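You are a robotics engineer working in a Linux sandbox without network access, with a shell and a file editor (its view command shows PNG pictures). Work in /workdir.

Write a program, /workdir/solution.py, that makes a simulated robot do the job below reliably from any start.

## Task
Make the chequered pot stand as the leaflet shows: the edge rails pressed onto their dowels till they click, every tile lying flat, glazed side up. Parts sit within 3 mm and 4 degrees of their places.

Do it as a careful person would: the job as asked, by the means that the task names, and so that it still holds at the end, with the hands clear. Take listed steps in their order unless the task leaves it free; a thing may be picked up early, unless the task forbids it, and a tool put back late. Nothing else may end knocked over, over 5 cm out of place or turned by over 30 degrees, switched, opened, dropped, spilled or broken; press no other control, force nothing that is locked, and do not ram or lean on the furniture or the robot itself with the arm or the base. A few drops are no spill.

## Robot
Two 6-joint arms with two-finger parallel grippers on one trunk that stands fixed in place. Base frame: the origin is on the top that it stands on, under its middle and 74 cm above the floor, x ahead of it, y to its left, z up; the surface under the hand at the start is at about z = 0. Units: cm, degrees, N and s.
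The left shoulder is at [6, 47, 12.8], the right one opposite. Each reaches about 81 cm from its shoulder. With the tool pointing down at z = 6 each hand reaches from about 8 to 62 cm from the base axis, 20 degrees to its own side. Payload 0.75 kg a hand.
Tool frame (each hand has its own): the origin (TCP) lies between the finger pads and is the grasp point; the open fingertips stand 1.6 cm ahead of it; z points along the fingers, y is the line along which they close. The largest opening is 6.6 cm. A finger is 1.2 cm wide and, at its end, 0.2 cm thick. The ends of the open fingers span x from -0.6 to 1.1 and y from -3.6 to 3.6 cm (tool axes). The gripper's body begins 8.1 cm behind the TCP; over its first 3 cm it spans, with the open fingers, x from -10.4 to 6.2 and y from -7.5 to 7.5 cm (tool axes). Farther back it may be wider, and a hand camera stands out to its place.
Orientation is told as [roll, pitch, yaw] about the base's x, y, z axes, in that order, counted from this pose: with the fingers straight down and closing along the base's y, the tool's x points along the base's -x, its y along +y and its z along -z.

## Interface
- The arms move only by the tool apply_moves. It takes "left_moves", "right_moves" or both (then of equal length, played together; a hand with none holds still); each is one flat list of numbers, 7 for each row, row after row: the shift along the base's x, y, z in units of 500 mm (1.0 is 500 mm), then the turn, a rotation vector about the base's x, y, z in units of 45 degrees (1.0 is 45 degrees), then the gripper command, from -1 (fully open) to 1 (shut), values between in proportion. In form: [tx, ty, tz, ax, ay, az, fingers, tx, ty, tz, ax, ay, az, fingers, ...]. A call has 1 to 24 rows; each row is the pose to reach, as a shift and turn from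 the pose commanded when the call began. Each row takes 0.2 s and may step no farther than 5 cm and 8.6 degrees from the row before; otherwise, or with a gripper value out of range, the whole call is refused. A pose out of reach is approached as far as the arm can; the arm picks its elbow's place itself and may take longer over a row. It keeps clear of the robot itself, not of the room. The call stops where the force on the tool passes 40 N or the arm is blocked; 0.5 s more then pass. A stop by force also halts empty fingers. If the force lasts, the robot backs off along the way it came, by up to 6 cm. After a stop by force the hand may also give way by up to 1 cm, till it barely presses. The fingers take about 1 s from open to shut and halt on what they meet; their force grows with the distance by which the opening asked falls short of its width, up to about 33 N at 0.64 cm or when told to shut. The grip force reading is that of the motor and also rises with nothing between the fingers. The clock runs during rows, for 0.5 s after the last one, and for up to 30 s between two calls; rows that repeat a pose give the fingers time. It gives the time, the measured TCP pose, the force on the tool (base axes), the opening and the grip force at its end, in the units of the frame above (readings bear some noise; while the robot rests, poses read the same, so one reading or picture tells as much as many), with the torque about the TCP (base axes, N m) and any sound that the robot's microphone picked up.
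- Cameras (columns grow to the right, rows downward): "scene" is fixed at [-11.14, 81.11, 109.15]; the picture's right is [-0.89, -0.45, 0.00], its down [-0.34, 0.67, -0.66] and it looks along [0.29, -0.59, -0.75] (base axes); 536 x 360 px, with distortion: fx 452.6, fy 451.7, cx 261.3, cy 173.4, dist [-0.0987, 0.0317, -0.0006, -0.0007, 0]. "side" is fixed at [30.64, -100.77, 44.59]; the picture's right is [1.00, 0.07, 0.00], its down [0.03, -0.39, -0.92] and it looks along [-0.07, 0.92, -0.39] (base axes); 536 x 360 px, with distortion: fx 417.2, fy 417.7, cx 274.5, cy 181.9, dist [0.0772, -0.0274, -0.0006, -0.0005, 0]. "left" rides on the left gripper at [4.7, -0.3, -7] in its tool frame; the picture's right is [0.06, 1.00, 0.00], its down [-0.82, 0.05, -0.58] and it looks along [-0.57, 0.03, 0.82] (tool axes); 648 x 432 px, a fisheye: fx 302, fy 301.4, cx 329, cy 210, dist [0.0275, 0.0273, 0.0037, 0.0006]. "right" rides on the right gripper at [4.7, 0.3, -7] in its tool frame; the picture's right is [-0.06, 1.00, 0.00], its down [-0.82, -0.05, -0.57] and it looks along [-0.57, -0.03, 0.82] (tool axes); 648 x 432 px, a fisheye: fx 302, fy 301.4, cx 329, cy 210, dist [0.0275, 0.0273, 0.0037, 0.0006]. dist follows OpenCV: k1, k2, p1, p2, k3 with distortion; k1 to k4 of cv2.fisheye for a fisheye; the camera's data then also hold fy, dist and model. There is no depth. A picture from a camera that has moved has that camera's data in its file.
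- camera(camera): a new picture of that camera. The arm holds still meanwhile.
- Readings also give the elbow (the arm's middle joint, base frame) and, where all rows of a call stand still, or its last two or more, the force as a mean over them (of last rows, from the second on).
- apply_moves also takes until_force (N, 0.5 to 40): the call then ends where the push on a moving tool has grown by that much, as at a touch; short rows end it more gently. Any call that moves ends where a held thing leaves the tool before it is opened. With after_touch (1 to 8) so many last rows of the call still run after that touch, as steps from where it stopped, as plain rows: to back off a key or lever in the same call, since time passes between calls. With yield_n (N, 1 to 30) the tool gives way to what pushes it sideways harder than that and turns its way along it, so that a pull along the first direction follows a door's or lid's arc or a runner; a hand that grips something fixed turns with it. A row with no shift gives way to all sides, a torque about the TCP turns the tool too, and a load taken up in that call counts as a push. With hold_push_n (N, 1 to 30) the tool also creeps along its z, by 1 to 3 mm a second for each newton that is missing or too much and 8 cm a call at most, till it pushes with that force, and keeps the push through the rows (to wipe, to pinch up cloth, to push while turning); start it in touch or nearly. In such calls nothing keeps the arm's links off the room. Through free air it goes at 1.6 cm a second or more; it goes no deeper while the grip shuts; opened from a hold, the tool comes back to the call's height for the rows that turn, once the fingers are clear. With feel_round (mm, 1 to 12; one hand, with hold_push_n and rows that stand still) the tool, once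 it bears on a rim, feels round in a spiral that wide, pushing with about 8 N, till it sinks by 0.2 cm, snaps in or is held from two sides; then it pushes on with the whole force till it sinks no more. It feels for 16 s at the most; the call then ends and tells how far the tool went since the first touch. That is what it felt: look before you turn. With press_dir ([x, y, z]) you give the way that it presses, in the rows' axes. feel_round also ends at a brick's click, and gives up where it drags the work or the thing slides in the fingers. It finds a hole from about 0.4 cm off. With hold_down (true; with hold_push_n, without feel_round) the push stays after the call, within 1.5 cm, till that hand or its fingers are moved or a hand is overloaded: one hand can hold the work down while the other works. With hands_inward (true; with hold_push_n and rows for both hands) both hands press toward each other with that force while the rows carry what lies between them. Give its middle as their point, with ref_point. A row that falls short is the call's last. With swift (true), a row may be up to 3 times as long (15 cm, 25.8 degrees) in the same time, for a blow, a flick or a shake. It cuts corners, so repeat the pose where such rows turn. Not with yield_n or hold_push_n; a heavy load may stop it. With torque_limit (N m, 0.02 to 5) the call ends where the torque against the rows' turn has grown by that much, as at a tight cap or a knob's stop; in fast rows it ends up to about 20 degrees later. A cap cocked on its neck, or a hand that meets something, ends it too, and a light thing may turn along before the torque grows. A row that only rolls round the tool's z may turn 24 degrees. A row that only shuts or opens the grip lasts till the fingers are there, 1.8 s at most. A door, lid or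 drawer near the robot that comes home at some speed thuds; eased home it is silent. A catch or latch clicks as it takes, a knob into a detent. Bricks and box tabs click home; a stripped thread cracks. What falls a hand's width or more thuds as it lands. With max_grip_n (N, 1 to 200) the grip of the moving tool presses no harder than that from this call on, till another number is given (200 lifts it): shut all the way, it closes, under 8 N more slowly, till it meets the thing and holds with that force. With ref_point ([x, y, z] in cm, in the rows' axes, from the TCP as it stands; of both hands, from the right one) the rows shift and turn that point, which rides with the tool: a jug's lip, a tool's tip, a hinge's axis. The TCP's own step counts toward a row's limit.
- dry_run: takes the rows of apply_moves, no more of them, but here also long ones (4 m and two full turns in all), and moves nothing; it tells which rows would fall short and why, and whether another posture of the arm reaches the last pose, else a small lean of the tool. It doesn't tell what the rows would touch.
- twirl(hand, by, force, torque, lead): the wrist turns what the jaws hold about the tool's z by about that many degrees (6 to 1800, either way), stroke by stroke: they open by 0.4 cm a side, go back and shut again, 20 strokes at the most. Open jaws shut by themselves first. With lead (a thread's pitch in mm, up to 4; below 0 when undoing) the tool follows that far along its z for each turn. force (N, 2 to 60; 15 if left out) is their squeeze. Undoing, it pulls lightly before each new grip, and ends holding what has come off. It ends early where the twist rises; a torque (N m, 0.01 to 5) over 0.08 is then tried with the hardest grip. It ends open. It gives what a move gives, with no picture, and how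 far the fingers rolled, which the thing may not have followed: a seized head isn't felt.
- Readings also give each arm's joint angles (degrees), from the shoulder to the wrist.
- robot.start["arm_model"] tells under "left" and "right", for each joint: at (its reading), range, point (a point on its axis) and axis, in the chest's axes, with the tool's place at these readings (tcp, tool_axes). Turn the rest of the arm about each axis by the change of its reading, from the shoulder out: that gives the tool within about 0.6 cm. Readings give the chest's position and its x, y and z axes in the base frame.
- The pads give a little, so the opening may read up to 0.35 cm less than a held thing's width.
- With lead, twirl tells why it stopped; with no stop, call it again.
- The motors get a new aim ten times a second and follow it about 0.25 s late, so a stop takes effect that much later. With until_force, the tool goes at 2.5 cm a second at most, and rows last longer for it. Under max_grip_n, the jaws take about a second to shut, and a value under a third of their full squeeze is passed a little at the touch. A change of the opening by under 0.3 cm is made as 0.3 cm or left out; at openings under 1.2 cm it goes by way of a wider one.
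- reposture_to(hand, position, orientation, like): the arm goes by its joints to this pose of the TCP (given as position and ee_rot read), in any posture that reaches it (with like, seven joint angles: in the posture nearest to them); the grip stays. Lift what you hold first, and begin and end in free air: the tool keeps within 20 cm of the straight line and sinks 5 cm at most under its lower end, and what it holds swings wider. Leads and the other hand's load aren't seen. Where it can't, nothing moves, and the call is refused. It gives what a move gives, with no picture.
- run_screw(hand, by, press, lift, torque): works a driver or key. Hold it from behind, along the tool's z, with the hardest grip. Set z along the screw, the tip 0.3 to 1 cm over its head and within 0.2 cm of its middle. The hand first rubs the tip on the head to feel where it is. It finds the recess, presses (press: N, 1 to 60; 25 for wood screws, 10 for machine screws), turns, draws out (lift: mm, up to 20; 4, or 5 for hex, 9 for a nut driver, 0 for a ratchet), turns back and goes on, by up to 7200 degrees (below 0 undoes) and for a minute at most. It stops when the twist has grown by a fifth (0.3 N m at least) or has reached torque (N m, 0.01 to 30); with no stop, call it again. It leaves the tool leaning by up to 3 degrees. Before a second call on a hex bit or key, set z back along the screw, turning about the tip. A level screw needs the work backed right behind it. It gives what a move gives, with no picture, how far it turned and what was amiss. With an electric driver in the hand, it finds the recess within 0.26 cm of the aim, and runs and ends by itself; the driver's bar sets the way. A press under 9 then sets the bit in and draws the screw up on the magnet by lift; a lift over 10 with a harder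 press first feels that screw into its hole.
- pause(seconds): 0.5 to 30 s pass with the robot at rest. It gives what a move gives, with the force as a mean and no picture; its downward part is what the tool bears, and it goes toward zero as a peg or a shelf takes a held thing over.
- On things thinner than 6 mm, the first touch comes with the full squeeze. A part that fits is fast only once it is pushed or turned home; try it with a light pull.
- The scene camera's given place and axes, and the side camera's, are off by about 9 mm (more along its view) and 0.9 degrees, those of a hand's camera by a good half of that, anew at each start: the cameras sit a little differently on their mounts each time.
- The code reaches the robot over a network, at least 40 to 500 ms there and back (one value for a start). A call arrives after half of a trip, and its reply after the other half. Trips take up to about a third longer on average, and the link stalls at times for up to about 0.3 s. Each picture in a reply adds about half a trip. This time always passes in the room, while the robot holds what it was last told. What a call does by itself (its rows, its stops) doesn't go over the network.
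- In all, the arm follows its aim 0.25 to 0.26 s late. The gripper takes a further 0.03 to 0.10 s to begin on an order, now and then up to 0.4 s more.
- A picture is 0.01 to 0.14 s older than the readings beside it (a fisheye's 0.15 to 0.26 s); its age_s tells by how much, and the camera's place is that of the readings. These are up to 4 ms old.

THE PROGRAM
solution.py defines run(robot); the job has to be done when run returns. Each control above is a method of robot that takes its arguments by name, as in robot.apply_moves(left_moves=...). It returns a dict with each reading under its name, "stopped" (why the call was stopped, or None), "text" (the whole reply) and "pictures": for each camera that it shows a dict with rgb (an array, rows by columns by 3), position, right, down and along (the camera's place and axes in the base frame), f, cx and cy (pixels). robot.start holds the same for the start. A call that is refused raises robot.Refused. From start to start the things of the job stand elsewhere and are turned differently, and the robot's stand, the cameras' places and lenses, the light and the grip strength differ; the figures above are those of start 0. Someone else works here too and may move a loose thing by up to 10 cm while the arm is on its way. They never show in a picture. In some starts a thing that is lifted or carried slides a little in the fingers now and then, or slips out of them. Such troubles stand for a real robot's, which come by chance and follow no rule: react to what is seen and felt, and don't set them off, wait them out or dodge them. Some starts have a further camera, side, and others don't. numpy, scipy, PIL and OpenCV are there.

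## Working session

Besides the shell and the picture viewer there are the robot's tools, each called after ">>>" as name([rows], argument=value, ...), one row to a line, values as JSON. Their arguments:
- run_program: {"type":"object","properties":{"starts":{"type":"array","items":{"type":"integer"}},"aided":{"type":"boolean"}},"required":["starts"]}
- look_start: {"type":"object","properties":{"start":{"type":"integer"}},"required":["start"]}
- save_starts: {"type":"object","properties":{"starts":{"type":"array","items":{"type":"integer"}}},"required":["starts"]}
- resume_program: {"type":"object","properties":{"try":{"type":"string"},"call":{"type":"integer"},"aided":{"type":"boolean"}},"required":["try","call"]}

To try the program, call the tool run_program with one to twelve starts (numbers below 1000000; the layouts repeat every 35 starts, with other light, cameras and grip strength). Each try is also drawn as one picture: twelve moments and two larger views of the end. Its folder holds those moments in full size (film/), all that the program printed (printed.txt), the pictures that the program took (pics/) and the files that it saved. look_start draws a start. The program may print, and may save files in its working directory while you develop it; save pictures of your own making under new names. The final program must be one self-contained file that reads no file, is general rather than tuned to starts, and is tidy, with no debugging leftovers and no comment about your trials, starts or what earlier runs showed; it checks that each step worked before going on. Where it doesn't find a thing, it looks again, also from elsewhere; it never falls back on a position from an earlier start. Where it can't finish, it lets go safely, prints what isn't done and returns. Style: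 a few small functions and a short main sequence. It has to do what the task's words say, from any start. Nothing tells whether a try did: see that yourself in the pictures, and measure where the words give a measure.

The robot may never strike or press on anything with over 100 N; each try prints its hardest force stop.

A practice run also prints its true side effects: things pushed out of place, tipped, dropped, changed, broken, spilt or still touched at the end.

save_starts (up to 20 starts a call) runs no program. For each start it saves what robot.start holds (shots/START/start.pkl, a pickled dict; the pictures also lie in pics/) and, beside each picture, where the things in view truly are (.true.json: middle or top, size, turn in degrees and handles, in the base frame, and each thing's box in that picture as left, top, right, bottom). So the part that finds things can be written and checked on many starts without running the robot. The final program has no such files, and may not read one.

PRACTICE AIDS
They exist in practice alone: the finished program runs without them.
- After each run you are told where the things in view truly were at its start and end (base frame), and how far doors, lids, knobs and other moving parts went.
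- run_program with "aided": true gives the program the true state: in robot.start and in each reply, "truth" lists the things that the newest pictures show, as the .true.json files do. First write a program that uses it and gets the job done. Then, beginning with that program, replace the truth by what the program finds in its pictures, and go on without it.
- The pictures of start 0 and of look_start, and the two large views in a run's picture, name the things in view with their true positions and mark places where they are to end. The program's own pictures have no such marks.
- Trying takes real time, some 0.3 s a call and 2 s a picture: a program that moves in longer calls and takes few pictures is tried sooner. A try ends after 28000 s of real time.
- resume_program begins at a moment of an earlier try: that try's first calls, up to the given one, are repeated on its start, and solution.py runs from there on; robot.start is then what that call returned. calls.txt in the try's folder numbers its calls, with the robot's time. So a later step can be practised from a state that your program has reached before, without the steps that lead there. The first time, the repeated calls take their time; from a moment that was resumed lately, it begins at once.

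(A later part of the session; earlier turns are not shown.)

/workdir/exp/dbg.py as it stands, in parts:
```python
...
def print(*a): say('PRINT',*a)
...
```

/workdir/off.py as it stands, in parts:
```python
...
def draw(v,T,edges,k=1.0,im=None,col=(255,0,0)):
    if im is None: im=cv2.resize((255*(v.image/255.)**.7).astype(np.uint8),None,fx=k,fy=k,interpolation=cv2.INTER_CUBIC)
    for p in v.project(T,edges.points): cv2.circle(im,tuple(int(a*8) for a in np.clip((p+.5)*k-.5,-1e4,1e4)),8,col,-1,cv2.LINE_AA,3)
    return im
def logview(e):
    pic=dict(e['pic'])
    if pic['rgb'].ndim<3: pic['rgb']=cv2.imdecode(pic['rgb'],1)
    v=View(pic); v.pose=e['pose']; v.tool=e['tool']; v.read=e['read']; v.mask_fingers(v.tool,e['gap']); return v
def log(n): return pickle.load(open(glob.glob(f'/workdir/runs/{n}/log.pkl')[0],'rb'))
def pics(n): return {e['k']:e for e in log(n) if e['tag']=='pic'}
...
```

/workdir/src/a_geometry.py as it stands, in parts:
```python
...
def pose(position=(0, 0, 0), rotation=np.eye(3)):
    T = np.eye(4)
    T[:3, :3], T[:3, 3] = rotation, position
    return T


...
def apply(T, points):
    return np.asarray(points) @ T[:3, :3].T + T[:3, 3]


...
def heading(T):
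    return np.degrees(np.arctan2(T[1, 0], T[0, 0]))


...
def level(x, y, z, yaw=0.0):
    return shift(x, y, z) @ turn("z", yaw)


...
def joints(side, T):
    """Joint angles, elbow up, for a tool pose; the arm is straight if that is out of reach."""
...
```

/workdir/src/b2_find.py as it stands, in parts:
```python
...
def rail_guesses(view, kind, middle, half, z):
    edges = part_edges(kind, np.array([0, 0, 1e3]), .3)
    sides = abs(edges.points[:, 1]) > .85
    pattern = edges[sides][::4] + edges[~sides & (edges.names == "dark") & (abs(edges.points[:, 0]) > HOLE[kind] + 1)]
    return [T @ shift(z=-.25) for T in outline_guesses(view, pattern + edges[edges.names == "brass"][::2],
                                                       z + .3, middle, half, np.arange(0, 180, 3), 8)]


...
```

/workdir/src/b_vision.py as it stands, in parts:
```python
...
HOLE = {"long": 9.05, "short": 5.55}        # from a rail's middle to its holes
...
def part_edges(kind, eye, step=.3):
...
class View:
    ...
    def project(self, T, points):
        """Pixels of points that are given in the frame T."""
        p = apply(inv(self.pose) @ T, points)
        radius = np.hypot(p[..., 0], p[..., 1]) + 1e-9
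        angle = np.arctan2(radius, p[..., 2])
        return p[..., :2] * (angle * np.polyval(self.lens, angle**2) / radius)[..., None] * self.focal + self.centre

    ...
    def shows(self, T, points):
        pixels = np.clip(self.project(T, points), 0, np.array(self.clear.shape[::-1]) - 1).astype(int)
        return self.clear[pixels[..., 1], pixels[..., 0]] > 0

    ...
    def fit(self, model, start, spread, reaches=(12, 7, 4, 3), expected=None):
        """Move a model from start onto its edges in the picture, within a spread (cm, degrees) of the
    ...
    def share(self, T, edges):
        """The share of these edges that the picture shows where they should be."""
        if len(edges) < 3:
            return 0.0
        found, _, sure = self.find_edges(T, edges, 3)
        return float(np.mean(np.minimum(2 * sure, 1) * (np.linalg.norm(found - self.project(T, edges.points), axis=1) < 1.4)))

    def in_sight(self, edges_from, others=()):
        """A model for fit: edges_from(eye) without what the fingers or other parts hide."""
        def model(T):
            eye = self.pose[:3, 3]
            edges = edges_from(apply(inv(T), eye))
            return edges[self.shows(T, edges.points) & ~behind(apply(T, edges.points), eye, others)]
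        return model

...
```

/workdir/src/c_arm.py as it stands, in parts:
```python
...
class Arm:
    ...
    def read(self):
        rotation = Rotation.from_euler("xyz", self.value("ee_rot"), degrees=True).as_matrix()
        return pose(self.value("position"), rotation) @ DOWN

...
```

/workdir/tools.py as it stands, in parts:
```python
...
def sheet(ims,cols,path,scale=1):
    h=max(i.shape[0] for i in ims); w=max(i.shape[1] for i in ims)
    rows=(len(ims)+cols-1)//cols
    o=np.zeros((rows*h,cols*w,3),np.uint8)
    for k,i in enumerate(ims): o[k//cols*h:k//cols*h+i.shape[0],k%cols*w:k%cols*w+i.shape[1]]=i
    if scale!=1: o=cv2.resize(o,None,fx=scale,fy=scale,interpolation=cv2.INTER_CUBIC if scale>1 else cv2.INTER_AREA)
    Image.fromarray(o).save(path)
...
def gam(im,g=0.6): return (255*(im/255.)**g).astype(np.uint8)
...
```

```bash
cd /workdir; cat src/f_fit.py src/g_main.py; cat exp/dbg.py; cat off.py
```

```text
# ---------------------------------------------------------------- fitting a part

DOWEL, RIDGE = 1.05, .5     # heights over the board that a rail and a tile have to pass
FEEL = [(0, 0), (1, 0), (-1, 0), (0, 1), (1, 1), (-1, 1), (0, -1), (-1, -1), (1, -1), (0, 0)]


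def line_up(scene, arm, place, rim):
    """Steer the held part over its place by sight. Returns the tool's pose with the part level with the rim."""
    cost, quarter = best_drop(scene, arm, place.kind, scene.board @ place.pose, inv(arm.held.pose))
    if cost == np.inf:
        raise Trouble(f"the {NAME[place.kind]} can't be fitted as it is held")

    def above(board, height):
        return board @ shift(z=height) @ place.pose @ quarter @ inv(arm.held.pose)

    board, height = scene.board, 4.5
    for _ in range(6):
        if height > 3:
            go(scene, arm, above(board, height), 2.5)
        else:
            arm.glide(above(board, height + .8), .9)
            arm.glide(above(board, height))
        view, aimed = arm.look(), above(board, height)
        see_held(arm, view)
        board = see_board(scene, arm, view)
        if board is None:
            board, height = locate_board(scene, arm), 4.5
        elif distance(above(board, height), aimed) < (1.5 if height > 3 else .5):
            if height < 3:
                arm.settle(arm.raised(above(board, rim), .35), .07 if is_tile(place.kind) else .06, 6)
                return above(board, rim)
            height = 1.8
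    raise Trouble(f"the {NAME[place.kind]} can't be lined up")


def sink(arm, touch, depth):
    """Lower the tool below its pose at the rim. While the part is caught there, slide it about under a light load."""
    drift, wind = np.zeros(3), 0.0
    for spot in FEEL:
        for _ in range(3):
            arm.push(pose(drift) @ arm.raised(touch, -depth), wind)
            miss = difference(touch, arm.tool())[:3]
            if miss[2] > .6 * depth:
                return True
            wind = min(wind + .15, max(.9 - depth, 0))
            miss = (miss + (touch @ DOWN)[:3, :2] @ spot * .15) * (1, 1, 0)
            size = np.linalg.norm(miss)
            drift += miss * np.clip(1.3 * size, .1, .25) / size
            if size < .06:
                break
    return False


def inspect(scene, arm, place, view):
    """A part's pose from its place, as a shift and turn; None if it isn't seen there."""
    board = see_board(scene, arm, view, [Part(place.kind, scene.board @ place.pose)])
    if board is None:
        return None
    part = Part(place.kind, board @ place.pose)
    spread = (.5, .5, .3, 5, 5, 5) if is_tile(place.kind) else (.5, .5, .3, 1, 3, 2)
    seen, share = measure(view, part, spread, scene.others(place))
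    return to_vector(inv(part.pose) @ seen) if share > .5 else None


def back_off(arm):
    arm.gap = OPEN
    arm.travel(shift(z=3.5) @ arm.tool(), speed=1.5)
    return arm.look()


def fingertips_on(scene, arm, part, spots=(0,)):
    """Bring the shut fingertips just over the part's top. Returns the tool's pose where they touch it."""
    tools = [(cost, part.pose @ Q @ shift(z=bite(part.kind, hold)) @ hold) for Q in quarters(part.kind)
             for lean, cost in LEANS.items() for hold in (grip(part.kind, lean, along) for along in spots)]
    touch = min(tools, key=lambda option: option[0] + strain(scene, arm, option[1])
                + np.linalg.norm(difference(option[1], arm.tool())[3:]) / 60)[1]
    arm.gap = 0
    go(scene, arm, shift(z=4) @ touch)
    arm.glide(shift(z=1.4) @ touch, .9)
    arm.settle(arm.raised(touch, .4), .15, 3)
    return touch


def clicked(arm):
    return arm.sounds.rfind("snap") > arm.sounds.rfind("pop") or "click" in arm.sounds


def press_home(scene, arm, place):
    """Press the rail with the fingertips, harder and harder, until it clicks."""
    for along in (0, .6 * HOLE[place.kind], -.6 * HOLE[place.kind]):
        if clicked(arm):
            return
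        touch = fingertips_on(scene, arm, Part(place.kind, scene.board @ place.pose @ shift(along, 0, .2)))
        for wind in np.arange(.8, 14, .6):
            arm.push(touch, wind)
            if clicked(arm) or arm.value("force")[2] > 31 or np.linalg.norm(arm.value("force")) > 35:
                break
        arm.rise(2.5)
    if not clicked(arm):
        raise Trouble(f"the {NAME[place.kind]} doesn't click")


def fit_rail(scene, arm, place):
    arm.sounds = ""
    for _ in range(4):
        if sink(arm, line_up(scene, arm, place, DOWEL), .7):
            break
        arm.rise(1.5)
    else:
        raise Trouble(f"the {NAME[place.kind]} doesn't go onto its dowels")
    arm.push(arm.tool())
    release(arm, 2.6)
    off = inspect(scene, arm, place, back_off(arm))
    if not clicked(arm) and (off is None or abs(off[1]) > .25 or abs(off[0]) > .4 or off[2] > .85 or abs(off[4:]).max() > 2):
        raise Trouble(f"the {NAME[place.kind]} isn't on its dowels")
    press_home(scene, arm, place)
    scene.fitted.append(place)


def lies_flat(off):
    return off is not None and np.hypot(*off[:2]) < .25 and off[2] < .25 and np.hypot(*off[3:5]) < 3 and abs(off[5]) < 3


def nudge(scene, arm, place, off):
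    """Draw a tile that rides on a rib towards its pocket, with the fingertips on its glaze."""
    tile = scene.board @ place.pose @ from_vector(off)
    touch = fingertips_on(scene, arm, Part(place.kind, level(*tile[:3, 3], heading(tile))))
    arm.push(touch, .6)
    way = (scene.board @ place.pose - tile)[:3, 3] * (1, 1, 0)
    goal = pose(way * (1 + .12 / (np.linalg.norm(way) + .01))) @ arm.tool()
    drift = np.zeros(3)
    for _ in range(4):
        drift += difference(goal, arm.tool())[:3] * (1, 1, 0)
        arm.push(pose(drift) @ touch, .8)
    arm.rise(2.5)


def lay_tile(scene, arm, place):
    touch = line_up(scene, arm, place, RIDGE)
    sink(arm, touch, RIDGE - np.clip(bite(place.kind, inv(arm.held.pose)) - .42, .17, .38))
    release(arm, 4.95)
    for _ in range(5):
        off = inspect(scene, arm, place, back_off(arm))
        if lies_flat(off):
            scene.fitted.append(place)
            return
        if off is None or np.hypot(*off[:2]) > 1.2:
            break
        nudge(scene, arm, place, off)
    raise Trouble(f"the {NAME[place.kind]} doesn't lie in its pocket")


# ---------------------------------------------------------------- the job

def next_step(scene):
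    places = scene.open_places()
    places = [place for place in places if place.kind == places[0].kind]
    search(scene, places[0].kind, len(places))
    arm, part, hold, place = choose(scene, places)
    pick_up(scene, arm, part, hold)
    if place is None:
        put_down(scene, arm, scene.arms[arm is scene.arms[0]])
    elif is_tile(place.kind):
        lay_tile(scene, arm, place)
    else:
        fit_rail(scene, arm, place)


def recover(scene):
    """Free the working hand and see what has become of things near it."""
    arm = scene.active
    if arm is None:
        return
    spot = arm.tool()[:2, 3]
    if arm.held and holding(arm):
        arm.rise(2)
        put_down(scene, arm, arm)
    arm.held = None
    arm.rise(2)
    arm.gap = OPEN
    look_round(scene, arm, [spot])


def assemble(scene):
    troubles = 0
    while scene.open_places():
        try:
            next_step(scene)
        except Trouble as trouble:
            troubles += 1
            print(f"Trying again: {trouble}.")
            if troubles > 12:
                raise
            recover(scene)


def run(robot):
    scene = Scene(robot)
    for arm in scene.arms:
        park(scene, arm)
    calibrate(scene)
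    survey(scene)
    assemble(scene)
    park(scene, scene.active)


# ---- development wrapper
import pickle, time, traceback, copy, sys
LOG=[]; OUT=open('out.txt','w'); np.set_printoptions(linewidth=200,suppress=True,precision=2)
SC=[None]; TRUTH=[None]; NP=[0]; NC=[0]; NOW=[0]
def say(*a): OUT.write(' '.join([f'[{NC[0]} {NOW[0]}]']+[str(x) for x in a])+'\n'); OUT.flush()
def print(*a): say('PRINT',*a)
def snap():
    s=SC[0]
    if s is None: return None
    return dict(board=s.board,leaflet=s.leaflet,loose=[(p.kind,p.pose) for p in s.loose],fitted=[(p.kind,p.pose) for p in s.fitted],active=s.active and s.active.name,
      arms={a.name:dict({k:copy.copy(v) for k,v in a.__dict__.items() if k not in('robot','reply','held')},held=a.held and (a.held.kind,a.held.pose.copy())) for a in s.arms})
class Rb:
    def __init__(s,r): s.r=r; s.start=r.start; s.Refused=r.Refused
    def apply_moves(s,**k):
        R=s.r.apply_moves(**k); NC[0]+=1; NOW[0]=R['time']
        if R.get('heard') or R['stopped']: say('   !!',R.get('heard'),(R['stopped'] or '')[:150])
        return R
    def camera(s,**k):
        s.last=s.r.camera(**k); NC[0]+=1; NP[0]+=1; TRUTH[0]=s.last.get('truth')
        if s.last.get('heard'): say('   !! camera heard',s.last['heard'])
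        return s.last
def stack(): return '>'.join(f.name for f in traceback.extract_stack() if f.name in TRACK)
_play=Arm.play; _look=Arm.look
def play(self,poses):
    try: _play(self,poses)
    finally: LOG.append(dict(tag='play',call=NC[0],n=self.name,aim=self.aim,read=self.read(),tool=self.tool(),bias=self.bias.copy(),reply={k:v for k,v in self.reply.items() if k not in('truth','pictures','text')},rows=len(poses),where=stack()))
def look(self):
    v=_look(self); r=self.robot.last; pic=dict(r['pictures'][self.name]); pic['rgb']=cv2.imencode('.png',pic['rgb'])[1]
    LOG.append(dict(tag='pic',call=NC[0],k=NP[0],n=self.name,pic=pic,pose=v.pose,tool=v.tool,read=v.read,gap=self.opening()+(.1 if self.held else 0),truth=TRUTH[0],held=self.held and (self.held.kind,self.held.pose.copy()),where=stack(),time=NOW[0],scene=snap()))
    return v
Arm.play=play; Arm.look=look
_init=Scene.__init__
def init(self,robot): _init(self,robot); SC[0]=self
Scene.__init__=init
def dump(): pickle.dump(LOG,open('log.pkl','wb'))
TRACK={'calibrate','survey','search','pick_up','put_down','line_up','sink','press_home','nudge','recover','back_off','release','locate_board','settle','park','check_all'}
def wrap(name,after=None,before=None):
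    f=globals()[name]
    def g(*a,**k):
        if before: before(*a,**k)
        r=f(*a,**k)
        if after: after(r,*a,**k)
        return r
    globals()[name]=g
def near(T):
    if not TRUTH[0]: return ''
    t=min(TRUTH[0],key=lambda t:np.linalg.norm(T[:3,3]-t['centre'])); return f"truth {t['name'][:5]} {t['centre']} yaw {t['yaw']} tilt {t['tilt']}"
wrap('fit_errors',lambda r,s,g:say('calib',round(r,2),len(g),to_vector(s.board)[[0,1,5]],*[(a.error,round(a.mount_share,2)) for a in s.arms]))
wrap('survey',lambda r,s:say('survey',{k:sum(p.kind==k for p in s.loose) for k in SIZE}))
wrap('look_round',lambda r,s,a,sp,*k:len(sp)==1 and say(' look_round',a.name,np.round(sp[0]),{k:sum(p.kind==k for p in s.loose) for k in SIZE}))
wrap('next_step',before=lambda s:LOG.append(dict(tag='step',call=NC[0],scene=snap())))
wrap('choose',lambda r,s,p:say('JOB',r[0].name,r[1].kind,r[1].pose[:3,3],'tilt',round(tilt(r[1].pose)),'->',r[3] and r[3].pose[:2,3],'lean',round(to_vector(r[2]@DOWN)[4]),'x',r[2][0,3].round(1)))
wrap('pick_up',lambda r,s,a,p,h:say('  held pic',NP[0],'tilt was',round(tilt(p.pose)),to_vector(h@a.held.pose),'bite',round(bite(p.kind,inv(a.held.pose)),2),a.opening()))
_held=see_held
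def see_held(arm,view,just_taken=False):
    b=arm.held.pose; _held(arm,view,just_taken); d=to_vector(inv(b)@arm.held.pose)
    if not just_taken and (abs(d[:3]).max()>.1 or abs(d[3:]).max()>1): say('  held changed pic',NP[0],d)
_mb=measure_board; LASTQ=[0]
def measure_board(*a,**k):
    r=_mb(*a,**k); LASTQ[0]=max(LASTQ[0],r[1]); return r
_sb=see_board
def see_board(scene,arm,view,*a):
    b=scene.board; LASTQ[0]=0; r=_sb(scene,arm,view,*a)
    if r is None or LASTQ[0]<.7 or distance(r,b)>.25: say('  board pic',NP[0],round(LASTQ[0],2),r is not None and difference(r,b))
    return r
wrap('line_up',lambda r,s,a,p,rim:say('  lined',difference(a.tool(),a.raised(r,.35))))
_sink=sink
def sink(arm,touch,depth):
    n=NC[0]; r=_sink(arm,touch,depth); say('  sink',r,'steps',NC[0]-n,'depth',round(depth,2),difference(arm.tool(),touch)[:3],arm.value('force')); return r
wrap('inspect',lambda r,s,a,p,v:say('  inspect pic',NP[0],r,near(s.board@p.pose)))
wrap('press_home',lambda r,s,a,p:say('  pressed',[e['reply'][a.name+'_force'] for e in LOG if e['tag']=='play' and e['reply'].get('heard')][-1:]))
_run=run
def run(robot):
    try: _run(Rb(robot))
    except BaseException: say(traceback.format_exc()); raise
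    finally: say('END cpu',round(time.process_time())); dump()
import pickle,sys
import glob
for f in ('a_geometry','b_vision','b2_find','c_arm','d_scene','e_pick','f_fit','g_main'): exec(open(f'/workdir/src/{f}.py').read())
from tools import sheet,load,truth,zoom,gam
np.set_printoptions(linewidth=200,suppress=True,precision=2)
class Fake:
    def __init__(s,start): s.start=start
def draw(v,T,edges,k=1.0,im=None,col=(255,0,0)):
    if im is None: im=cv2.resize((255*(v.image/255.)**.7).astype(np.uint8),None,fx=k,fy=k,interpolation=cv2.INTER_CUBIC)
    for p in v.project(T,edges.points): cv2.circle(im,tuple(int(a*8) for a in np.clip((p+.5)*k-.5,-1e4,1e4)),8,col,-1,cv2.LINE_AA,3)
    return im
def logview(e):
    pic=dict(e['pic'])
    if pic['rgb'].ndim<3: pic['rgb']=cv2.imdecode(pic['rgb'],1)
    v=View(pic); v.pose=e['pose']; v.tool=e['tool']; v.read=e['read']; v.mask_fingers(v.tool,e['gap']); return v
def log(n): return pickle.load(open(glob.glob(f'/workdir/runs/{n}/log.pkl')[0],'rb'))
def pics(n): return {e['k']:e for e in log(n) if e['tag']=='pic'}
def scene_of(st):
    sc=Scene.__new__(Scene); sc.board=st['board']; sc.leaflet=st['leaflet']; sc.loose=[Part(*p) for p in st['loose']]; sc.fitted=[Part(*p) for p in st['fitted']]; sc.arms=[]; sc.active=None
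    for n,d in st['arms'].items():
        a=Arm.__new__(Arm); a.__dict__.update(d); a.held=d['held'] and Part(*d['held']); sc.arms.append(a)
        if n==st['active']: sc.active=a
    return sc
```

```bash
cd /workdir; for r in 019_start2 019_start0; do echo == $r; grep '^\[' runs/$r/out.txt | cut -c1-190 | grep -v look_round | head -70; done
```

```text
== 019_start2
[21 39.1] calib 0.51 8 [37.01  0.57  0.55] (array([-1.43,  0.14,  0.02,  2.28,  2.01,  2.63,  0.25,  0.73,  0.26]), 0.97) (array([ 1.63, -0.12, -0.16, -5.94, -1.51,  0.1 , -0.82, -0.12, -0.3
[38 73.1] survey {'blue': 6, 'green': 6, 'long': 2, 'short': 2}
[38 73.1] JOB left long [46.85 28.42  1.5 ] tilt 0 -> [-8.9  0. ] lean 20 x 0.9
[50 97.6]   held pic 20 tilt was 1 [-0.    0.01  0.04  0.03  0.43 -0.05] bite 0.72 1.7
[58 118.8]   lined [-0.05 -0.03 -0.03  0.18 -0.04  0.03]
[59 120.1]   sink True steps 1 depth 0.7 [ 0.02  0.05 -0.49] [ 2.5 -3.2  4.7]
[65 126.1]   inspect pic 23 [ 0.03 -0.07  0.23  0.01  0.23  0.56] truth long  [28.1, 0.0, 3.5] yaw -90.0 tilt 0
[71 138.6]    !! snap 
[72 140.1]   pressed [[-2.8, 5.7, 11.8]]
[72 140.1] JOB left long [41.47 28.58  1.41] tilt 1 -> [8.9 0. ] lean 20 x 3.4
[83 164.5]   held pic 26 tilt was 1 [ 0.12  0.01  0.15 -0.07 -0.16 -0.06] bite 0.84 1.67
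[90 183.9]   lined [-0.    0.02  0.07  0.08 -0.13 -0.15]
[92 186.4]   sink True steps 2 depth 0.7 [-0.03  0.03 -0.7 ] [-7.4  5.8  2.2]
[98 192.9]   inspect pic 29 [ 0.03  0.1   0.28  0.02  0.23 -0.45] truth long  [45.8, 0.0, 3.5] yaw 90.0 tilt 0
[103 202.6]    !! snap 
[104 204.8]   pressed [[-6.7, 7.2, 8.8]]
[104 204.8] JOB right short [ 47.09 -31.06   1.82] tilt 1 -> [  0.  -11.5] lean 20 x 0.9
[116 228.5]   held pic 32 tilt was 1 [ 0.03 -0.    0.04  0.93 -0.14 -0.26] bite 0.73 1.73
[123 245.9]   lined [ 0.04 -0.    0.08 -0.03 -0.21  0.19]
[128 251.7]   sink True steps 5 depth 0.7 [ 0.06 -0.04 -0.66] [-7.2 -5.9  2.8]
[134 257.8]   inspect pic 35 [-0.06 -0.01  0.1  -0.   -1.6  -0.05] truth short [36.9, -11.5, 3.5] yaw 90.0 tilt 0
[140 267.9]    !! snap 
[141 269.5]   pressed [[-3.4, -3.5, 16.1]]
[141 269.5] JOB right short [ 41.57 -31.12   1.77] tilt 1 -> None lean 20 x 0.9
[143 274.2] PRINT Trying again: the short rail isn't where it was.
[148 285.4] JOB right short [ 48.03 -34.56   1.84] tilt 1 -> None lean 20 x 0.9
[157 301.0]   held pic 41 tilt was 0 [ 0.14 -0.01 -0.07  0.25 -0.37 -0.1 ] bite 0.62 1.7
[165 322.7] JOB left short [36.82  1.87  3.85] tilt 0 -> [ 0.  11.5] lean 20 x 0.9
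[170 339.7] PRINT Trying again: the short rail isn't where it was.
[214 423.1] JOB left short [36.82  1.83  4.51] tilt 1 -> [ 0.  11.5] lean 20 x 0.9
[218 429.9] PRINT Trying again: the short rail isn't where it was.
[264 504.9] JOB left short [36.82  1.87  4.5 ] tilt 1 -> [ 0.  11.5] lean 20 x 0.9
[267 516.0]    !! None stopped in row 5 (left hand): the force on the tool passed its limit at 45 N (the readings are from after the stop); the commanded pose is now the mea
[267 516.0] PRINT Trying again: stopped in row 5 (left hand): the force on the tool passed its limit at 45 N (the readings are from after the stop); the commanded pose is now the measured on
[269 520.9]    !! None stopped in row 15 (left hand): the arm was blocked (hand on the robot's body); the commanded pose is now the measured one
[269 520.9] Traceback (most recent call last):
[269 520.9] END cpu 31
== 019_start0
[21 35.0] calib 0.5 7 [37.19 -5.22 -0.26] (array([ 0.33,  0.1 ,  0.09, -2.19, -0.32,  1.27, -0.17,  0.24,  0.19]), 0.92) (array([-0.99, -0.36, -0.05,  3.8 , -0.94, -0.5 , -0.05,  0.29, -0.15
[38 65.1] survey {'blue': 6, 'green': 5, 'long': 1, 'short': 2}
[79 140.6] JOB left long [47.37 22.6   1.66] tilt 1 -> [-8.9  0. ] lean 20 x 0.9
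[88 156.9]   held pic 39 tilt was 1 [-0.   -0.02  0.11 -1.77  0.05 -0.11] bite 0.79 1.71
[94 170.0]   lined [ 0.    0.02 -0.06  0.1   0.11 -0.05]
[97 173.0]   sink True steps 3 depth 0.7 [-0.06  0.16 -0.57] [-1.4  1.9  2.7]
[103 178.2]   inspect pic 42 [ 0.18  0.06  0.02 -0.05 -0.04 -0.07] truth long  [28.1, -5.0, 3.5] yaw -90.0 tilt 0
[112 195.2]    !! snap 
[113 197.1]   pressed [[-0.5, 2.7, 17.7]]
[113 197.1] JOB left long [41.76 22.6   1.71] tilt 0 -> [8.9 0. ] lean 28 x 6.1
[123 216.3]   held pic 45 tilt was 0 [ 0.18  0.01  0.03 -0.69 -0.19 -0.13] bite 0.72 1.68
[126 219.2]   board pic 46 0.26 False
[139 249.7]    !! None stopped in row 6 (left hand): the force on the tool passed its limit at 44 N (the readings are from after the stop); the commanded pose is now the mea
[139 249.7] PRINT Trying again: stopped in row 6 (left hand): the force on the tool passed its limit at 44 N (the readings are from after the stop); the commanded pose is now the measured on
[151 275.3] JOB right long [33.35 -5.2   3.85] tilt 0 -> [8.9 0. ] lean 20 x 0.9
[155 284.6] PRINT Trying again: the long rail isn't where it was.
[235 432.0] PRINT Trying again: no long rail is to be found.
[316 584.8] PRINT Trying again: no long rail is to be found.
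[397 739.5] PRINT Trying again: no long rail is to be found.
[478 894.9] PRINT Trying again: no long rail is to be found.
[559 1048.9] PRINT Trying again: no long rail is to be found.
[640 1204.5] PRINT Trying again: no long rail is to be found.
[721 1357.7] PRINT Trying again: no long rail is to be found.
[802 1511.8] PRINT Trying again: no long rail is to be found.
[883 1662.9] PRINT Trying again: no long rail is to be found.
[964 1815.4] PRINT Trying again: no long rail is to be found.
[1045 1969.1] PRINT Trying again: no long rail is to be found.
[1045 1969.1] Traceback (most recent call last):
[1045 1969.1] END cpu 453
```

```bash
cd /workdir; cat > /tmp/a.py <<'E'
exec(open('/workdir/off.py').read())
L=log('019_start0')
for e in L:
    if e['tag']=='play' and 120<=e['call']<=140:
        n=e['n']; s=1 if n=='left' else -1
        print(e['call'],e['rows'],e['where'],'aim',e['aim'][:3,3],joints(s,e['aim']),'read',np.array(e['reply'][n+'_joint angles']), e['read'][:3,3])
L=log('019_start2')
for e in L:
    if e['tag']=='play' and 260<=e['call']<=270:
        n=e['n']; s=1 if n=='left' else -1
        print(e['call'],e['rows'],e['where'],'aim',e['aim'][:3,3],joints(s,e['aim']),'read',np.array(e['reply'][n+'_joint angles']), e['read'][:3,3])
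E
python3 /tmp/a.py
```

```text
120 10 pick_up>settle aim [42.02 16.51  2.65] [ 49.82  45.04  64.75 -23.12  92.85 -38.21] read [ 49.1  44.3   0.   64.2 -21.9  94.4 -39.2] [42.   16.87  3.57]
121 1 pick_up aim [42.02 16.51  2.65] [ 49.82  45.04  64.75 -23.12  92.85 -38.21] read [ 49.1  44.3   0.   64.3 -22.   94.3 -39.3] [42.01 16.84  3.53]
122 7 pick_up aim [42.1  16.41  7.74] [ 49.81  41.49  61.1  -23.37  98.93 -40.41] read [ 49.1  43.6   0.   60.5 -22.2 100.4 -41.5] [41.82 16.92  6.36]
125 35 line_up aim [45.82  0.36  8.07] [ 44.28  44.36  52.81  17.86  65.57 128.11] read [ 46.2  57.5   0.   26.1 -12.9 125.7 -23.9] [42.2  14.53 10.25]
127 8 line_up>locate_board aim [36.12 -2.52 19.16] [ 56.49  37.01  43.16   6.42  83.78 146.85] read [ 47.3  56.4   0.   29.6 -12.8 125.6 -21.9] [41.03 14.41  9.88]
131 59 line_up>locate_board aim [36.1  -0.26 19.16] [ 55.07  31.37  52.93   6.92  80.02 144.63] read [ 47.9  36.7   0.   65.9 -23.5 100.8 -67.7] [41.57 19.27  9.98]
136 73 line_up>locate_board aim [33.89 -4.96 19.19] [ 59.95  40.    37.8    5.38  85.47 150.64] read [ 43.2  53.    0.   37.5  -2.5 125.1   0.6] [40.   16.1   9.63]
139 53 line_up>locate_board aim [46.9  34.24  3.37] [  29.91   14.75  118.14  -50.38   37.29 -108.02] read [  29.9   14.9    0.   118.1  -50.5   37.2 -107.9] [46.9  34.24  3.37]
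140 3 recover aim [47.39 33.96  6.39] [  29.91   10.64  118.14  -50.38   37.29 -108.02] read [  30.1   12.6    0.   117.9  -50.4   37.6 -107.6] [47.22 33.98  5.12]
261 8 search aim [ 18.07 -23.85  19.44] [ 55.23 -13.8  112.14   9.46  88.83  50.24] read [ 55.3 -14.5   0.  112.5   8.9  89.3  50.5] [ 17.95 -24.3   19.58]
263 9 search aim [17.66 -5.26 19.78] [68.86 16.25 74.9  12.06 91.76 64.92] read [69.  15.9  0.  75.7 11.4 91.4 65.1] [17.71 -5.54 19.59]
265 15 pick_up>park aim [ 27.64 -42.61  22.25] [ 12.96 -28.18 117.92  -1.66  87.55   8.77] read [ 12.7 -27.7   0.  117.3  -1.2  88.2   8.5] [ 27.67 -42.57  22.43]
267 34 pick_up aim [15.78 13.36 10.28] [ 107.54   18.64  143.34 -102.17   84.58  -50.98] read [ 107.4   18.8    0.   143.2 -102.3   84.6  -51. ] [15.78 13.36 10.28]
268 3 recover aim [15.75 13.26 12.32] [ 107.54   14.64  143.34 -102.17   84.58  -50.98] read [ 107.4   16.1    0.   143.2 -101.6   84.7  -50.7] [15.9  13.46 11.63]
269 48 recover aim [14.92 13.17 14.27] [100.83  26.14  98.46 -52.9  108.61 -67.41] read [100.8  26.2   0.   98.4 -53.  108.6 -67.5] [14.92 13.17 14.27]
```

```bash
cd /workdir; ls runs/019_start0; sed -n 121,128p runs/019_start0/calls.txt | cut -c1-400; cat > /tmp/a.py <<'E'
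exec(open('/workdir/off.py').read())
L=log('019_start0')
for e in L:
    if e['tag']=='play' and e['call'] in (122,125,127):
        print(e['reply'])
E
python3 /tmp/a.py
```

```text
calls.txt
film
film.png
log.pkl
out.txt
pics
printed.txt
solution.py
121 214.3 s apply_moves
122 216.3 s apply_moves
123 216.3 s camera
124 218.4 s apply_moves
125 219.2 s apply_moves
126 219.3 s camera
127 220.7 s apply_moves
128 220.7 s camera
{'stopped': None, 'time': 216.3, 'left_position': [41.82, 16.92, 6.36], 'left_ee_rot': [0.6, 32.9, -91.1], 'left_force': [-0.1, 0.7, -5.1], 'left_torque': [-0.22, -0.14, -0.1], 'left_opening': 1.68, 'left_gripper_force': 33.3, 'left_joint angles': [49.1, 43.6, 0.0, 60.5, -22.2, 100.4, -41.5], 'left_elbow': [22.4, 28.09, 30.41], 'right_position': [27.02, -41.66, 22.99], 'right_ee_rot': [3.0, 0.0, 1.3], 'right_force': [0.9, 0.4, 0.7], 'right_torque': [0.02, -0.02, 0.01], 'right_opening': 6.59, 'right_gripper_force': 0.1, 'right_joint angles': [11.5, -27.3, 0.0, 115.9, 3.0, 91.0, 10.2], 'right_elbow': [-2.29, -48.7, 42.21], "left joints allow a turn about the tool's z of": [130.0, -210.0], 'chest position': [-0.02, 0.0, 12.81], 'chest axes': [[1.0, 0.0, 0.0], [0.0, 1.0, 0.0], [0.0, 0.0, 1.0]]}
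{'stopped': None, 'time': 219.2, 'left_position': [42.2, 14.53, 10.25], 'left_ee_rot': [0.8, 31.5, -65.0], 'left_force': [-0.8, 0.4, 0.5], 'left_torque': [0.07, 0.06, -0.02], 'left_opening': 1.68, 'left_gripper_force': 33.2, 'left_joint angles': [46.2, 57.5, 0.0, 26.1, -12.9, 125.7, -23.9], 'left_elbow': [25.68, 26.41, 23.91], 'left hand out of reach, approached as far as the arm can': 'row 1 (row 1: joint 5 at its end (1 is at the shoulder); short by 0.5 cm and 5.0 degrees)', 'right_position': [27.02, -41.66, 22.99], 'right_ee_rot': [3.0, 0.0, 1.3], 'right_force': [0.7, -0.3, -0.8], 'right_torque': [0.03, -0.01, 0.01], 'right_opening': 6.59, 'right_gripper_force': 0.1, 'right_joint angles': [11.5, -27.3, 0.0, 115.9, 3.0, 91.0, 10.2], 'right_elbow': [-2.29, -48.7, 42.21], "left joints allow a turn about the tool's z of": [150.0, -190.0], 'chest position': [-0.02, 0.0, 12.81], 'chest axes': [[1.0, 0.0, 0.0], [0.0, 1.0, 0.0], [0.0, 0.0, 1.0]]}
{'stopped': None, 'time': 220.7, 'left_position': [41.03, 14.41, 9.88], 'left_ee_rot': [1.1, 33.8, -64.2], 'left_force': [13.9, -14.8, -0.7], 'left_torque': [-0.1, -0.13, -0.03], 'left_opening': 1.68, 'left_gripper_force': 33.0, 'left_joint angles': [47.3, 56.4, 0.0, 29.6, -12.8, 125.6, -21.9], 'left_elbow': [25.19, 26.18, 24.39], 'left hand out of reach, approached as far as the arm can': 'row 2 (row 2: joint 5 at its end (1 is at the shoulder); short by 1.0 cm and 1.0 degrees)', 'right_position': [27.02, -41.66, 22.99], 'right_ee_rot': [3.0, 0.0, 1.3], 'right_force': [1.0, 0.3, 0.0], 'right_torque': [0.03, 0.03, 0.04], 'right_opening': 6.59, 'right_gripper_force': 0.0, 'right_joint angles': [11.5, -27.4, 0.0, 115.9, 3.0, 91.0, 10.2], 'right_elbow': [-2.29, -48.7, 42.21], "left joints allow a turn about the tool's z of": [150.0, -190.0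], 'chest position': [-0.02, 0.0, 12.81], 'chest axes': [[1.0, 0.0, 0.0], [0.0, 1.0, 0.0], [0.0, 0.0, 1.0]]}
```

```bash
cd /workdir; cat > /tmp/a.py <<'E'
exec(open('/workdir/off.py').read())
ims=[]
for run,ks in (('019_start2',(42,43)),('019_start0',(11,13,24,51))):
    P=pics(run)
    for k in ks:
        e=P[k]; v=logview(e)
        print(run,k,e['where'],e['tool'][:3,3])
        im=None
        for t in e['truth']:
            nm=t['name'].split()[0]
            if nm in('long','short'):
                print('   ',t['name'],t['centre'],t['yaw'],t['tilt'])
        for kind in ('long','short'):
            for z in (1.7,4.1):
              for g in rail_guesses(v,kind,v.pose[:2,3],32,z):
                model=v.in_sight(lambda eye: part_edges(kind,eye))
                T,s=v.fit(model,g,(2,2,.8,2,2,5),(14,9,6,4,3),g)
                if s>.6:
                    ed=model(T); 
                    print('      ',kind,z,T[:3,3],round(heading(T),1),round(s,2),'brass',round(v.share(T,ed[ed.names=='brass']),2),(ed.names=='brass').sum(),len(ed))
                    if s>.75: im=draw(v,T,ed,1.0,im)
        ims.append(im if im is not None else gam(v.image))
sheet(ims,3) if False else None
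import numpy as np
from PIL import Image
Image.fromarray(np.vstack([np.hstack(ims[:3]),np.hstack(ims[3:])]).astype(np.uint8)).save('/workdir/v/a.png')
E
python3 /tmp/a.py; cat tools.py | head -40
```

```text
019_start2 42 pick_up [34.93  2.13 11.  ]
    long edge rail [45.8, 0.0, 3.4] 90.0 0
    long edge rail [28.0, 0.0, 3.4] -90.0 0
    short edge rail [37.2, 1.1, 3.9] -90.0 4
    short edge rail [36.9, -11.5, 3.4] 90.0 0
019_start2 43 recover [34.54  2.02 15.05]
    long edge rail [45.8, 0.0, 3.4] 90.0 0
    long edge rail [28.0, 0.0, 3.4] -90.0 0
    short edge rail [37.2, 1.1, 3.9] -90.0 4
    short edge rail [36.9, -11.5, 3.4] 90.0 0
       long 1.7 [28.05  0.36  3.55] 90.4 0.97 brass 0.96 24 173
       long 4.1 [28.08  0.3   3.62] 90.2 0.92 brass 0.71 24 175
       long 4.1 [ 40.46 -11.69   2.69] 1.0 0.93 brass 0.92 12 127
       long 4.1 [ 36.87 -11.76   2.64] 0.6 0.73 brass 0.0 12 151
       long 4.1 [ 33.96 -11.78   2.64] 0.2 0.66 brass 0.5 24 189
       short 4.1 [46.05  4.19  3.18] 90.4 0.88 brass 0.65 17 114
019_start0 11 survey [21.94 23.54 20.32]
    long edge rail [41.5, 22.8, 1.8] -90.0 0
    long edge rail [47.0, 22.8, 1.8] -90.0 0
    short edge rail [41.5, -37.0, 1.8] 0.0 0
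    short edge rail [47.0, -37.0, 1.8] 0.0 0
       long 1.7 [47.47 22.6   1.58] 89.8 0.91 brass 0.54 24 208
       long 1.7 [41.91 22.61  1.58] 89.8 0.91 brass 0.25 24 208
       long 1.7 [42.2  19.71  1.23] 89.8 0.8 brass 0.0 24 190
       long 1.7 [42.21 25.55  1.23] 89.8 0.74 brass 0.01 24 208
       long 1.7 [47.85 19.73  1.21] 90.0 0.76 brass 0.03 24 205
       long 1.7 [47.81 25.55  1.26] 90.1 0.75 brass 0.05 24 208
       long 1.7 [47.83 28.43  1.25] 90.1 0.64 brass 0.01 24 208
       long 4.1 [46.9  22.83  2.13] 90.0 0.86 brass 0.38 24 208
       long 4.1 [41.57 22.42  1.98] 90.0 0.88 brass 0.29 24 207
       long 4.1 [46.94 22.37  2.09] 89.8 0.86 brass 0.33 24 208
       long 4.1 [41.62 22.77  1.93] 89.8 0.88 brass 0.29 24 208
       long 4.1 [46.9  26.34  2.14] 90.4 0.69 brass 0.01 24 208
       long 4.1 [41.72 19.53  1.8 ] 89.6 0.84 brass 0.05 22 185
       long 4.1 [46.85 28.62  2.2 ] 90.6 0.62 brass 0.02 24 208
       long 4.1 [46.94 18.56  2.08] 89.5 0.74 brass 0.02 24 193
       short 1.7 [42.16 18.95  1.27] 89.9 0.77 brass 0.25 24 150
       short 1.7 [42.17 27.22  1.28] 89.8 0.73 brass 0.04 24 150
       short 1.7 [47.82 18.96  1.24] 89.8 0.77 brass 0.35 24 150
       short 1.7 [47.76 27.17  1.32] 89.9 0.74 brass 0.07 24 150
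       short 1.7 [42.16 24.14  1.29] 89.8 0.72 brass 0.0 24 150
       short 1.7 [47.7  24.1   1.37] 90.0 0.75 brass 0.04 24 150
       short 1.7 [47.8  21.11  1.26] 89.9 0.73 brass 0.01 24 150
       short 1.7 [42.14 21.12  1.3 ] 89.8 0.73 brass 0.01 24 150
       short 4.1 [45.89 26.3   3.18] 89.9 0.78 brass 0.27 24 150
       short 4.1 [41.24 26.67  2.43] 89.9 0.74 brass 0.11 24 150
       short 4.1 [41.3  19.39  2.32] 89.9 0.78 brass 0.29 24 150
       short 4.1 [45.97 23.49  3.08] 89.9 0.76 brass 0.1 24 150
       short 4.1 [41.43 23.82  2.17] 89.8 0.74 brass 0.06 24 150
       short 4.1 [45.93 28.42  3.14] 90.0 0.67 brass 0.07 24 150
019_start0 13 survey [43.82 23.65 20.07]
    long edge rail [41.5, 22.8, 1.8] -90.0 0
    long edge rail [47.0, 22.8, 1.8] -90.0 0
    short edge rail [41.5, -37.0, 1.8] 0.0 0
    short edge rail [47.0, -37.0, 1.8] 0.0 0
       long 1.7 [47.37 22.6   1.66] 89.7 0.98 brass 1.0 24 208
       long 1.7 [41.84 22.6   1.91] 89.8 0.93 brass 0.54 24 197
       long 1.7 [47.42 25.63  1.46] 89.7 0.73 brass 0.01 24 208
       long 1.7 [41.86 26.64  2.  ] 89.8 0.72 brass 0.05 24 201
       long 1.7 [47.36 19.52  1.63] 89.7 0.72 brass 0.0 24 208
       long 1.7 [41.83 19.39  2.07] 89.8 0.87 brass 0.02 12 157
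       long 1.7 [47.44 28.26  1.46] 89.7 0.63 brass 0.0 24 208
       long 1.7 [47.38 17.15  1.51] 89.8 0.64 brass 0.0 24 205
       long 4.1 [47.3  22.75  2.06] 89.7 0.9 brass 0.54 24 208
       long 4.1 [41.85 22.87  2.28] 89.8 0.83 brass 0.1 24 197
       long 4.1 [47.26 19.48  2.15] 89.7 0.71 brass 0.0 24 208
       long 4.1 [47.3  26.62  2.13] 89.8 0.7 brass 0.02 24 208
       long 4.1 [41.87 26.7   2.31] 89.8 0.71 brass 0.0 24 200
       long 4.1 [47.25 17.15  2.16] 89.7 0.63 brass 0.0 24 202
       long 4.1 [41.84 19.29  2.37] 89.8 0.87 brass 0.0 12 155
       short 1.7 [47.37 18.07  1.55] 89.7 0.74 brass 0.02 24 150
       short 1.7 [41.85 26.06  1.92] 89.8 0.81 brass 0.5 24 150
       short 1.7 [47.44 26.26  1.39] 89.7 0.81 brass 0.5 24 150
       short 1.7 [41.84 22.18  2.05] 89.8 0.72 brass 0.02 24 150
       short 1.7 [47.4  22.01  1.52] 89.7 0.73 brass 0.01 24 150
       short 1.7 [47.44 29.21  1.47] 89.7 0.65 brass 0.0 24 150
       short 1.7 [41.83 19.29  2.09] 89.8 0.76 brass 0.09 24 144
       short 1.7 [41.87 29.02  1.91] 89.8 0.64 brass 0.0 24 150
       short 4.1 [47.26 19.15  2.15] 89.8 0.78 brass 0.38 24 150
       short 4.1 [47.3  25.96  2.11] 89.7 0.81 brass 0.5 24 150
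       short 4.1 [41.86 25.89  2.31] 89.8 0.81 brass 0.46 24 150
       short 4.1 [41.85 22.28  2.4 ] 89.8 0.72 brass 0.02 24 150
       short 4.1 [47.27 22.19  2.2 ] 89.7 0.73 brass 0.02 24 150
       short 4.1 [47.3  27.92  2.19] 89.7 0.69 brass 0.0 24 150
       short 4.1 [41.84 19.41  2.44] 89.8 0.74 brass 0.09 24 144
       short 4.1 [41.88 28.75  2.36] 89.8 0.65 brass 0.0 24 150
019_start0 24 search [41.45 22.88 19.83]
    long edge rail [41.5, 22.8, 1.8] -90.0 0
    long edge rail [47.0, 22.8, 1.8] -90.0 0
    short edge rail [41.5, -37.0, 1.8] 0.0 0
    short edge rail [47.0, -37.0, 1.8] 0.0 0
       long 1.7 [47.41 22.54  1.69] 89.8 1.0 brass 1.0 21 183
       long 1.7 [41.89 22.61  1.89] 89.8 0.92 brass 0.38 21 183
       long 1.7 [41.91 26.62  1.99] 89.8 0.69 brass 0.07 24 208
       long 1.7 [47.46 25.65  1.53] 89.8 0.74 brass 0.0 24 208
       long 1.7 [41.88 19.4   2.03] 89.8 0.87 brass 0.08 12 146
       long 1.7 [47.44 19.59  1.53] 89.8 0.87 brass 0.04 12 148
       long 4.1 [41.91 26.67  2.31] 89.8 0.68 brass 0.0 24 208
       long 4.1 [47.33 22.63  2.12] 89.8 0.9 brass 0.67 21 183
       long 4.1 [41.9  23.68  2.3 ] 89.8 0.77 brass 0.0 24 192
       long 4.1 [41.89 22.37  2.26] 89.8 0.93 brass 0.49 19 177
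       long 4.1 [47.34 26.6   2.14] 89.9 0.69 brass 0.04 24 208
       long 4.1 [47.34 22.4   2.08] 89.7 0.98 brass 0.79 19 176
       short 1.7 [41.9  26.08  1.92] 89.8 0.8 brass 0.42 24 150
       short 1.7 [47.48 26.25  1.47] 89.8 0.81 brass 0.5 24 150
       short 1.7 [41.89 22.16  2.  ] 89.8 0.73 brass 0.03 24 150
       short 1.7 [47.45 24.03  1.53] 89.8 0.71 brass 0.0 24 150
       short 1.7 [47.44 22.02  1.54] 89.8 0.73 brass 0.0 24 150
       short 1.7 [41.91 28.96  1.9 ] 89.8 0.64 brass 0.01 24 150
       short 1.7 [47.47 29.14  1.56] 89.8 0.65 brass 0.0 24 150
       short 4.1 [41.91 25.9   2.34] 89.8 0.8 brass 0.42 24 150
       short 4.1 [47.33 25.94  2.18] 89.8 0.81 brass 0.5 24 150
       short 4.1 [41.9  22.25  2.38] 89.8 0.72 brass 0.02 24 150
       short 4.1 [47.31 22.18  2.2 ] 89.8 0.72 brass 0.01 24 150
       short 4.1 [41.92 28.65  2.37] 89.8 0.64 brass 0.0 24 150
       short 4.1 [47.3  19.15  2.19] 89.8 0.8 brass 0.38 21 131
       short 4.1 [47.31 28.68  2.31] 89.8 0.66 brass 0.01 24 150
019_start0 51 pick_up [32.94 -6.35 11.16]
    long edge rail [33.2, -5.0, 3.8] 91.0 0
    long edge rail [28.1, -5.0, 3.4] -90.0 0
    short edge rail [41.5, -37.0, 1.8] 0.0 0
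    short edge rail [47.0, -37.0, 1.8] 0.0 0
       long 1.7 [28.43 -4.9   3.74] 89.6 0.93 brass 0.44 9 103
import pickle, json, glob, numpy as np, cv2
from PIL import Image
def load(s): return pickle.load(open(f'/workdir/shots/{s}/start.pkl','rb'))
def truth(s):
    out={}
    for f in glob.glob(f'/workdir/shots/{s}/pics/*.true.json'):
        for t in json.load(open(f))['things']:
            out[(t['name'],tuple(t['centre']))]=t
    return sorted(out.values(),key=lambda t:(t['name'],t['centre']))
def sheet(ims,cols,path,scale=1):
    h=max(i.shape[0] for i in ims); w=max(i.shape[1] for i in ims)
    rows=(len(ims)+cols-1)//cols
    o=np.zeros((rows*h,cols*w,3),np.uint8)
    for k,i in enumerate(ims): o[k//cols*h:k//cols*h+i.shape[0],k%cols*w:k%cols*w+i.shape[1]]=i
    if scale!=1: o=cv2.resize(o,None,fx=scale,fy=scale,interpolation=cv2.INTER_CUBIC if scale>1 else cv2.INTER_AREA)
    Image.fromarray(o).save(path)
def pic(path): return np.array(Image.open(path).convert('RGB'))
def zoom(im,x0,y0,w,h,k): return cv2.resize(np.ascontiguousarray(im[y0:y0+h,x0:x0+w]),None,fx=k,fy=k,interpolation=cv2.INTER_CUBIC)
def gam(im,g=0.6): return (255*(im/255.)**g).astype(np.uint8)
def gridzoom(im,x0,y0,w,h,k,step=20):
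    z=zoom(im,x0,y0,w,h,k).copy()
    for x in range((x0//step+1)*step,x0+w,step):
        X=int((x-x0+.5)*k); cv2.line(z,(X,0),(X,8),(255,0,0),1); cv2.putText(z,str(x),(X-10,20),0,0.4,(255,0,0),1)
        for y in range((y0//step+1)*step,y0+h,step): cv2.circle(z,(X,int((y-y0+.5)*k)),1,(255,0,0),-1)
    for y in range((y0//step+1)*step,y0+h,step): cv2.putText(z,str(y),(0,int((y-y0+.5)*k)+4),0,0.4,(255,0,0),1)
    return z
```

View /workdir/v/a.png

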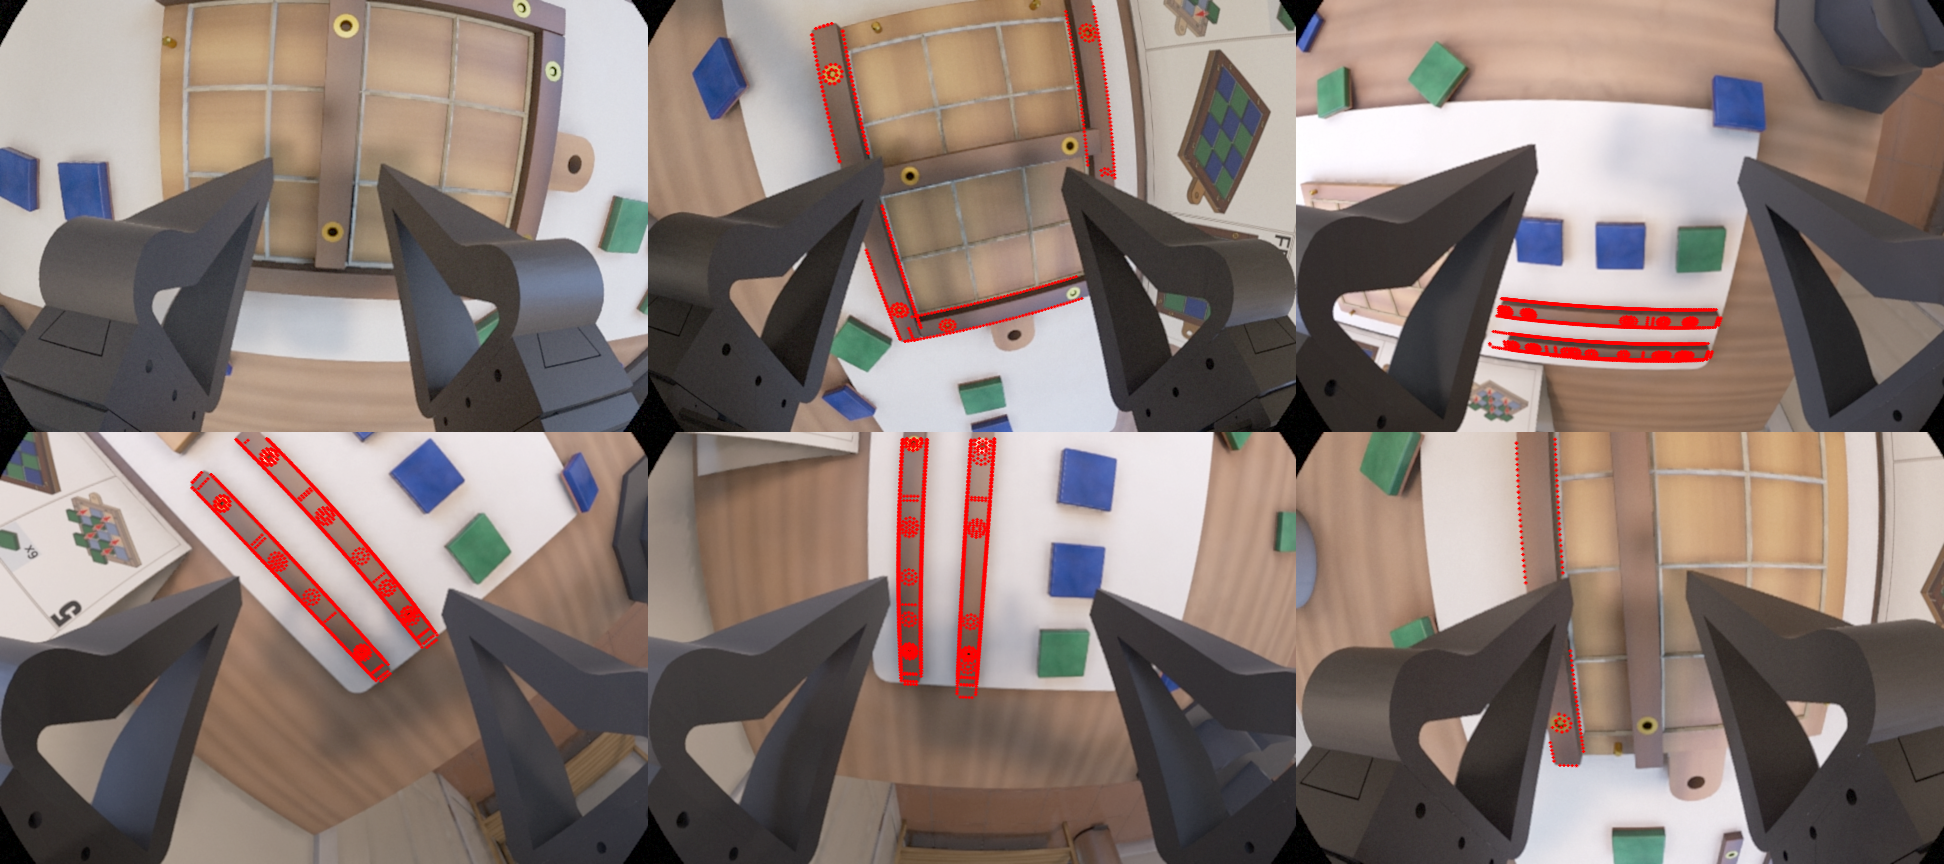

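```bash
cd /workdir; cat > /tmp/a.py <<'E'
exec(open('/workdir/off.py').read())
import random
ims=[]
runs=['019_start2','019_start0']
for run in runs:
    P=pics(run)
    for k,e in P.items():
        if k>60 or k<9: continue
        v=logview(e)
        for t in e['truth']:
            kind=t['name'].split()[0]
            if kind not in('long','short'): continue
            yaw=t['yaw'] if kind=='long' else t['yaw']+90
            T=level(*t['centre'],yaw)
            for x in (-HOLE[kind],HOLE[kind]):
                p=np.array([[x,0,.55]])
                if v.shows(T,p)[0] and np.linalg.norm(apply(T,p)-v.pose[:3,3])<45:
                    u=v.project(T,p)[0]
                    c=cv2.getRectSubPix(v.image.astype(np.uint8),(56,56),tuple(map(float,u)))
                    ims.append(cv2.resize(c,None,fx=2,fy=2,interpolation=cv2.INTER_CUBIC))
print(len(ims))
random.seed(1); random.shuffle(ims)
sheet(ims[:112],14,'/workdir/v/a.png')
E
python3 /tmp/a.py; ls runs
```

```text
205
003_start3
004_start0
005_start0
005_start1
006_start0
007_start0
008_start0
008_start1
009_start2
010_start2
011_start2
012_start2
013_start2
014_start2
015_start2
016_start2
017_start2
018_start2
019_start0
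019_start2
```

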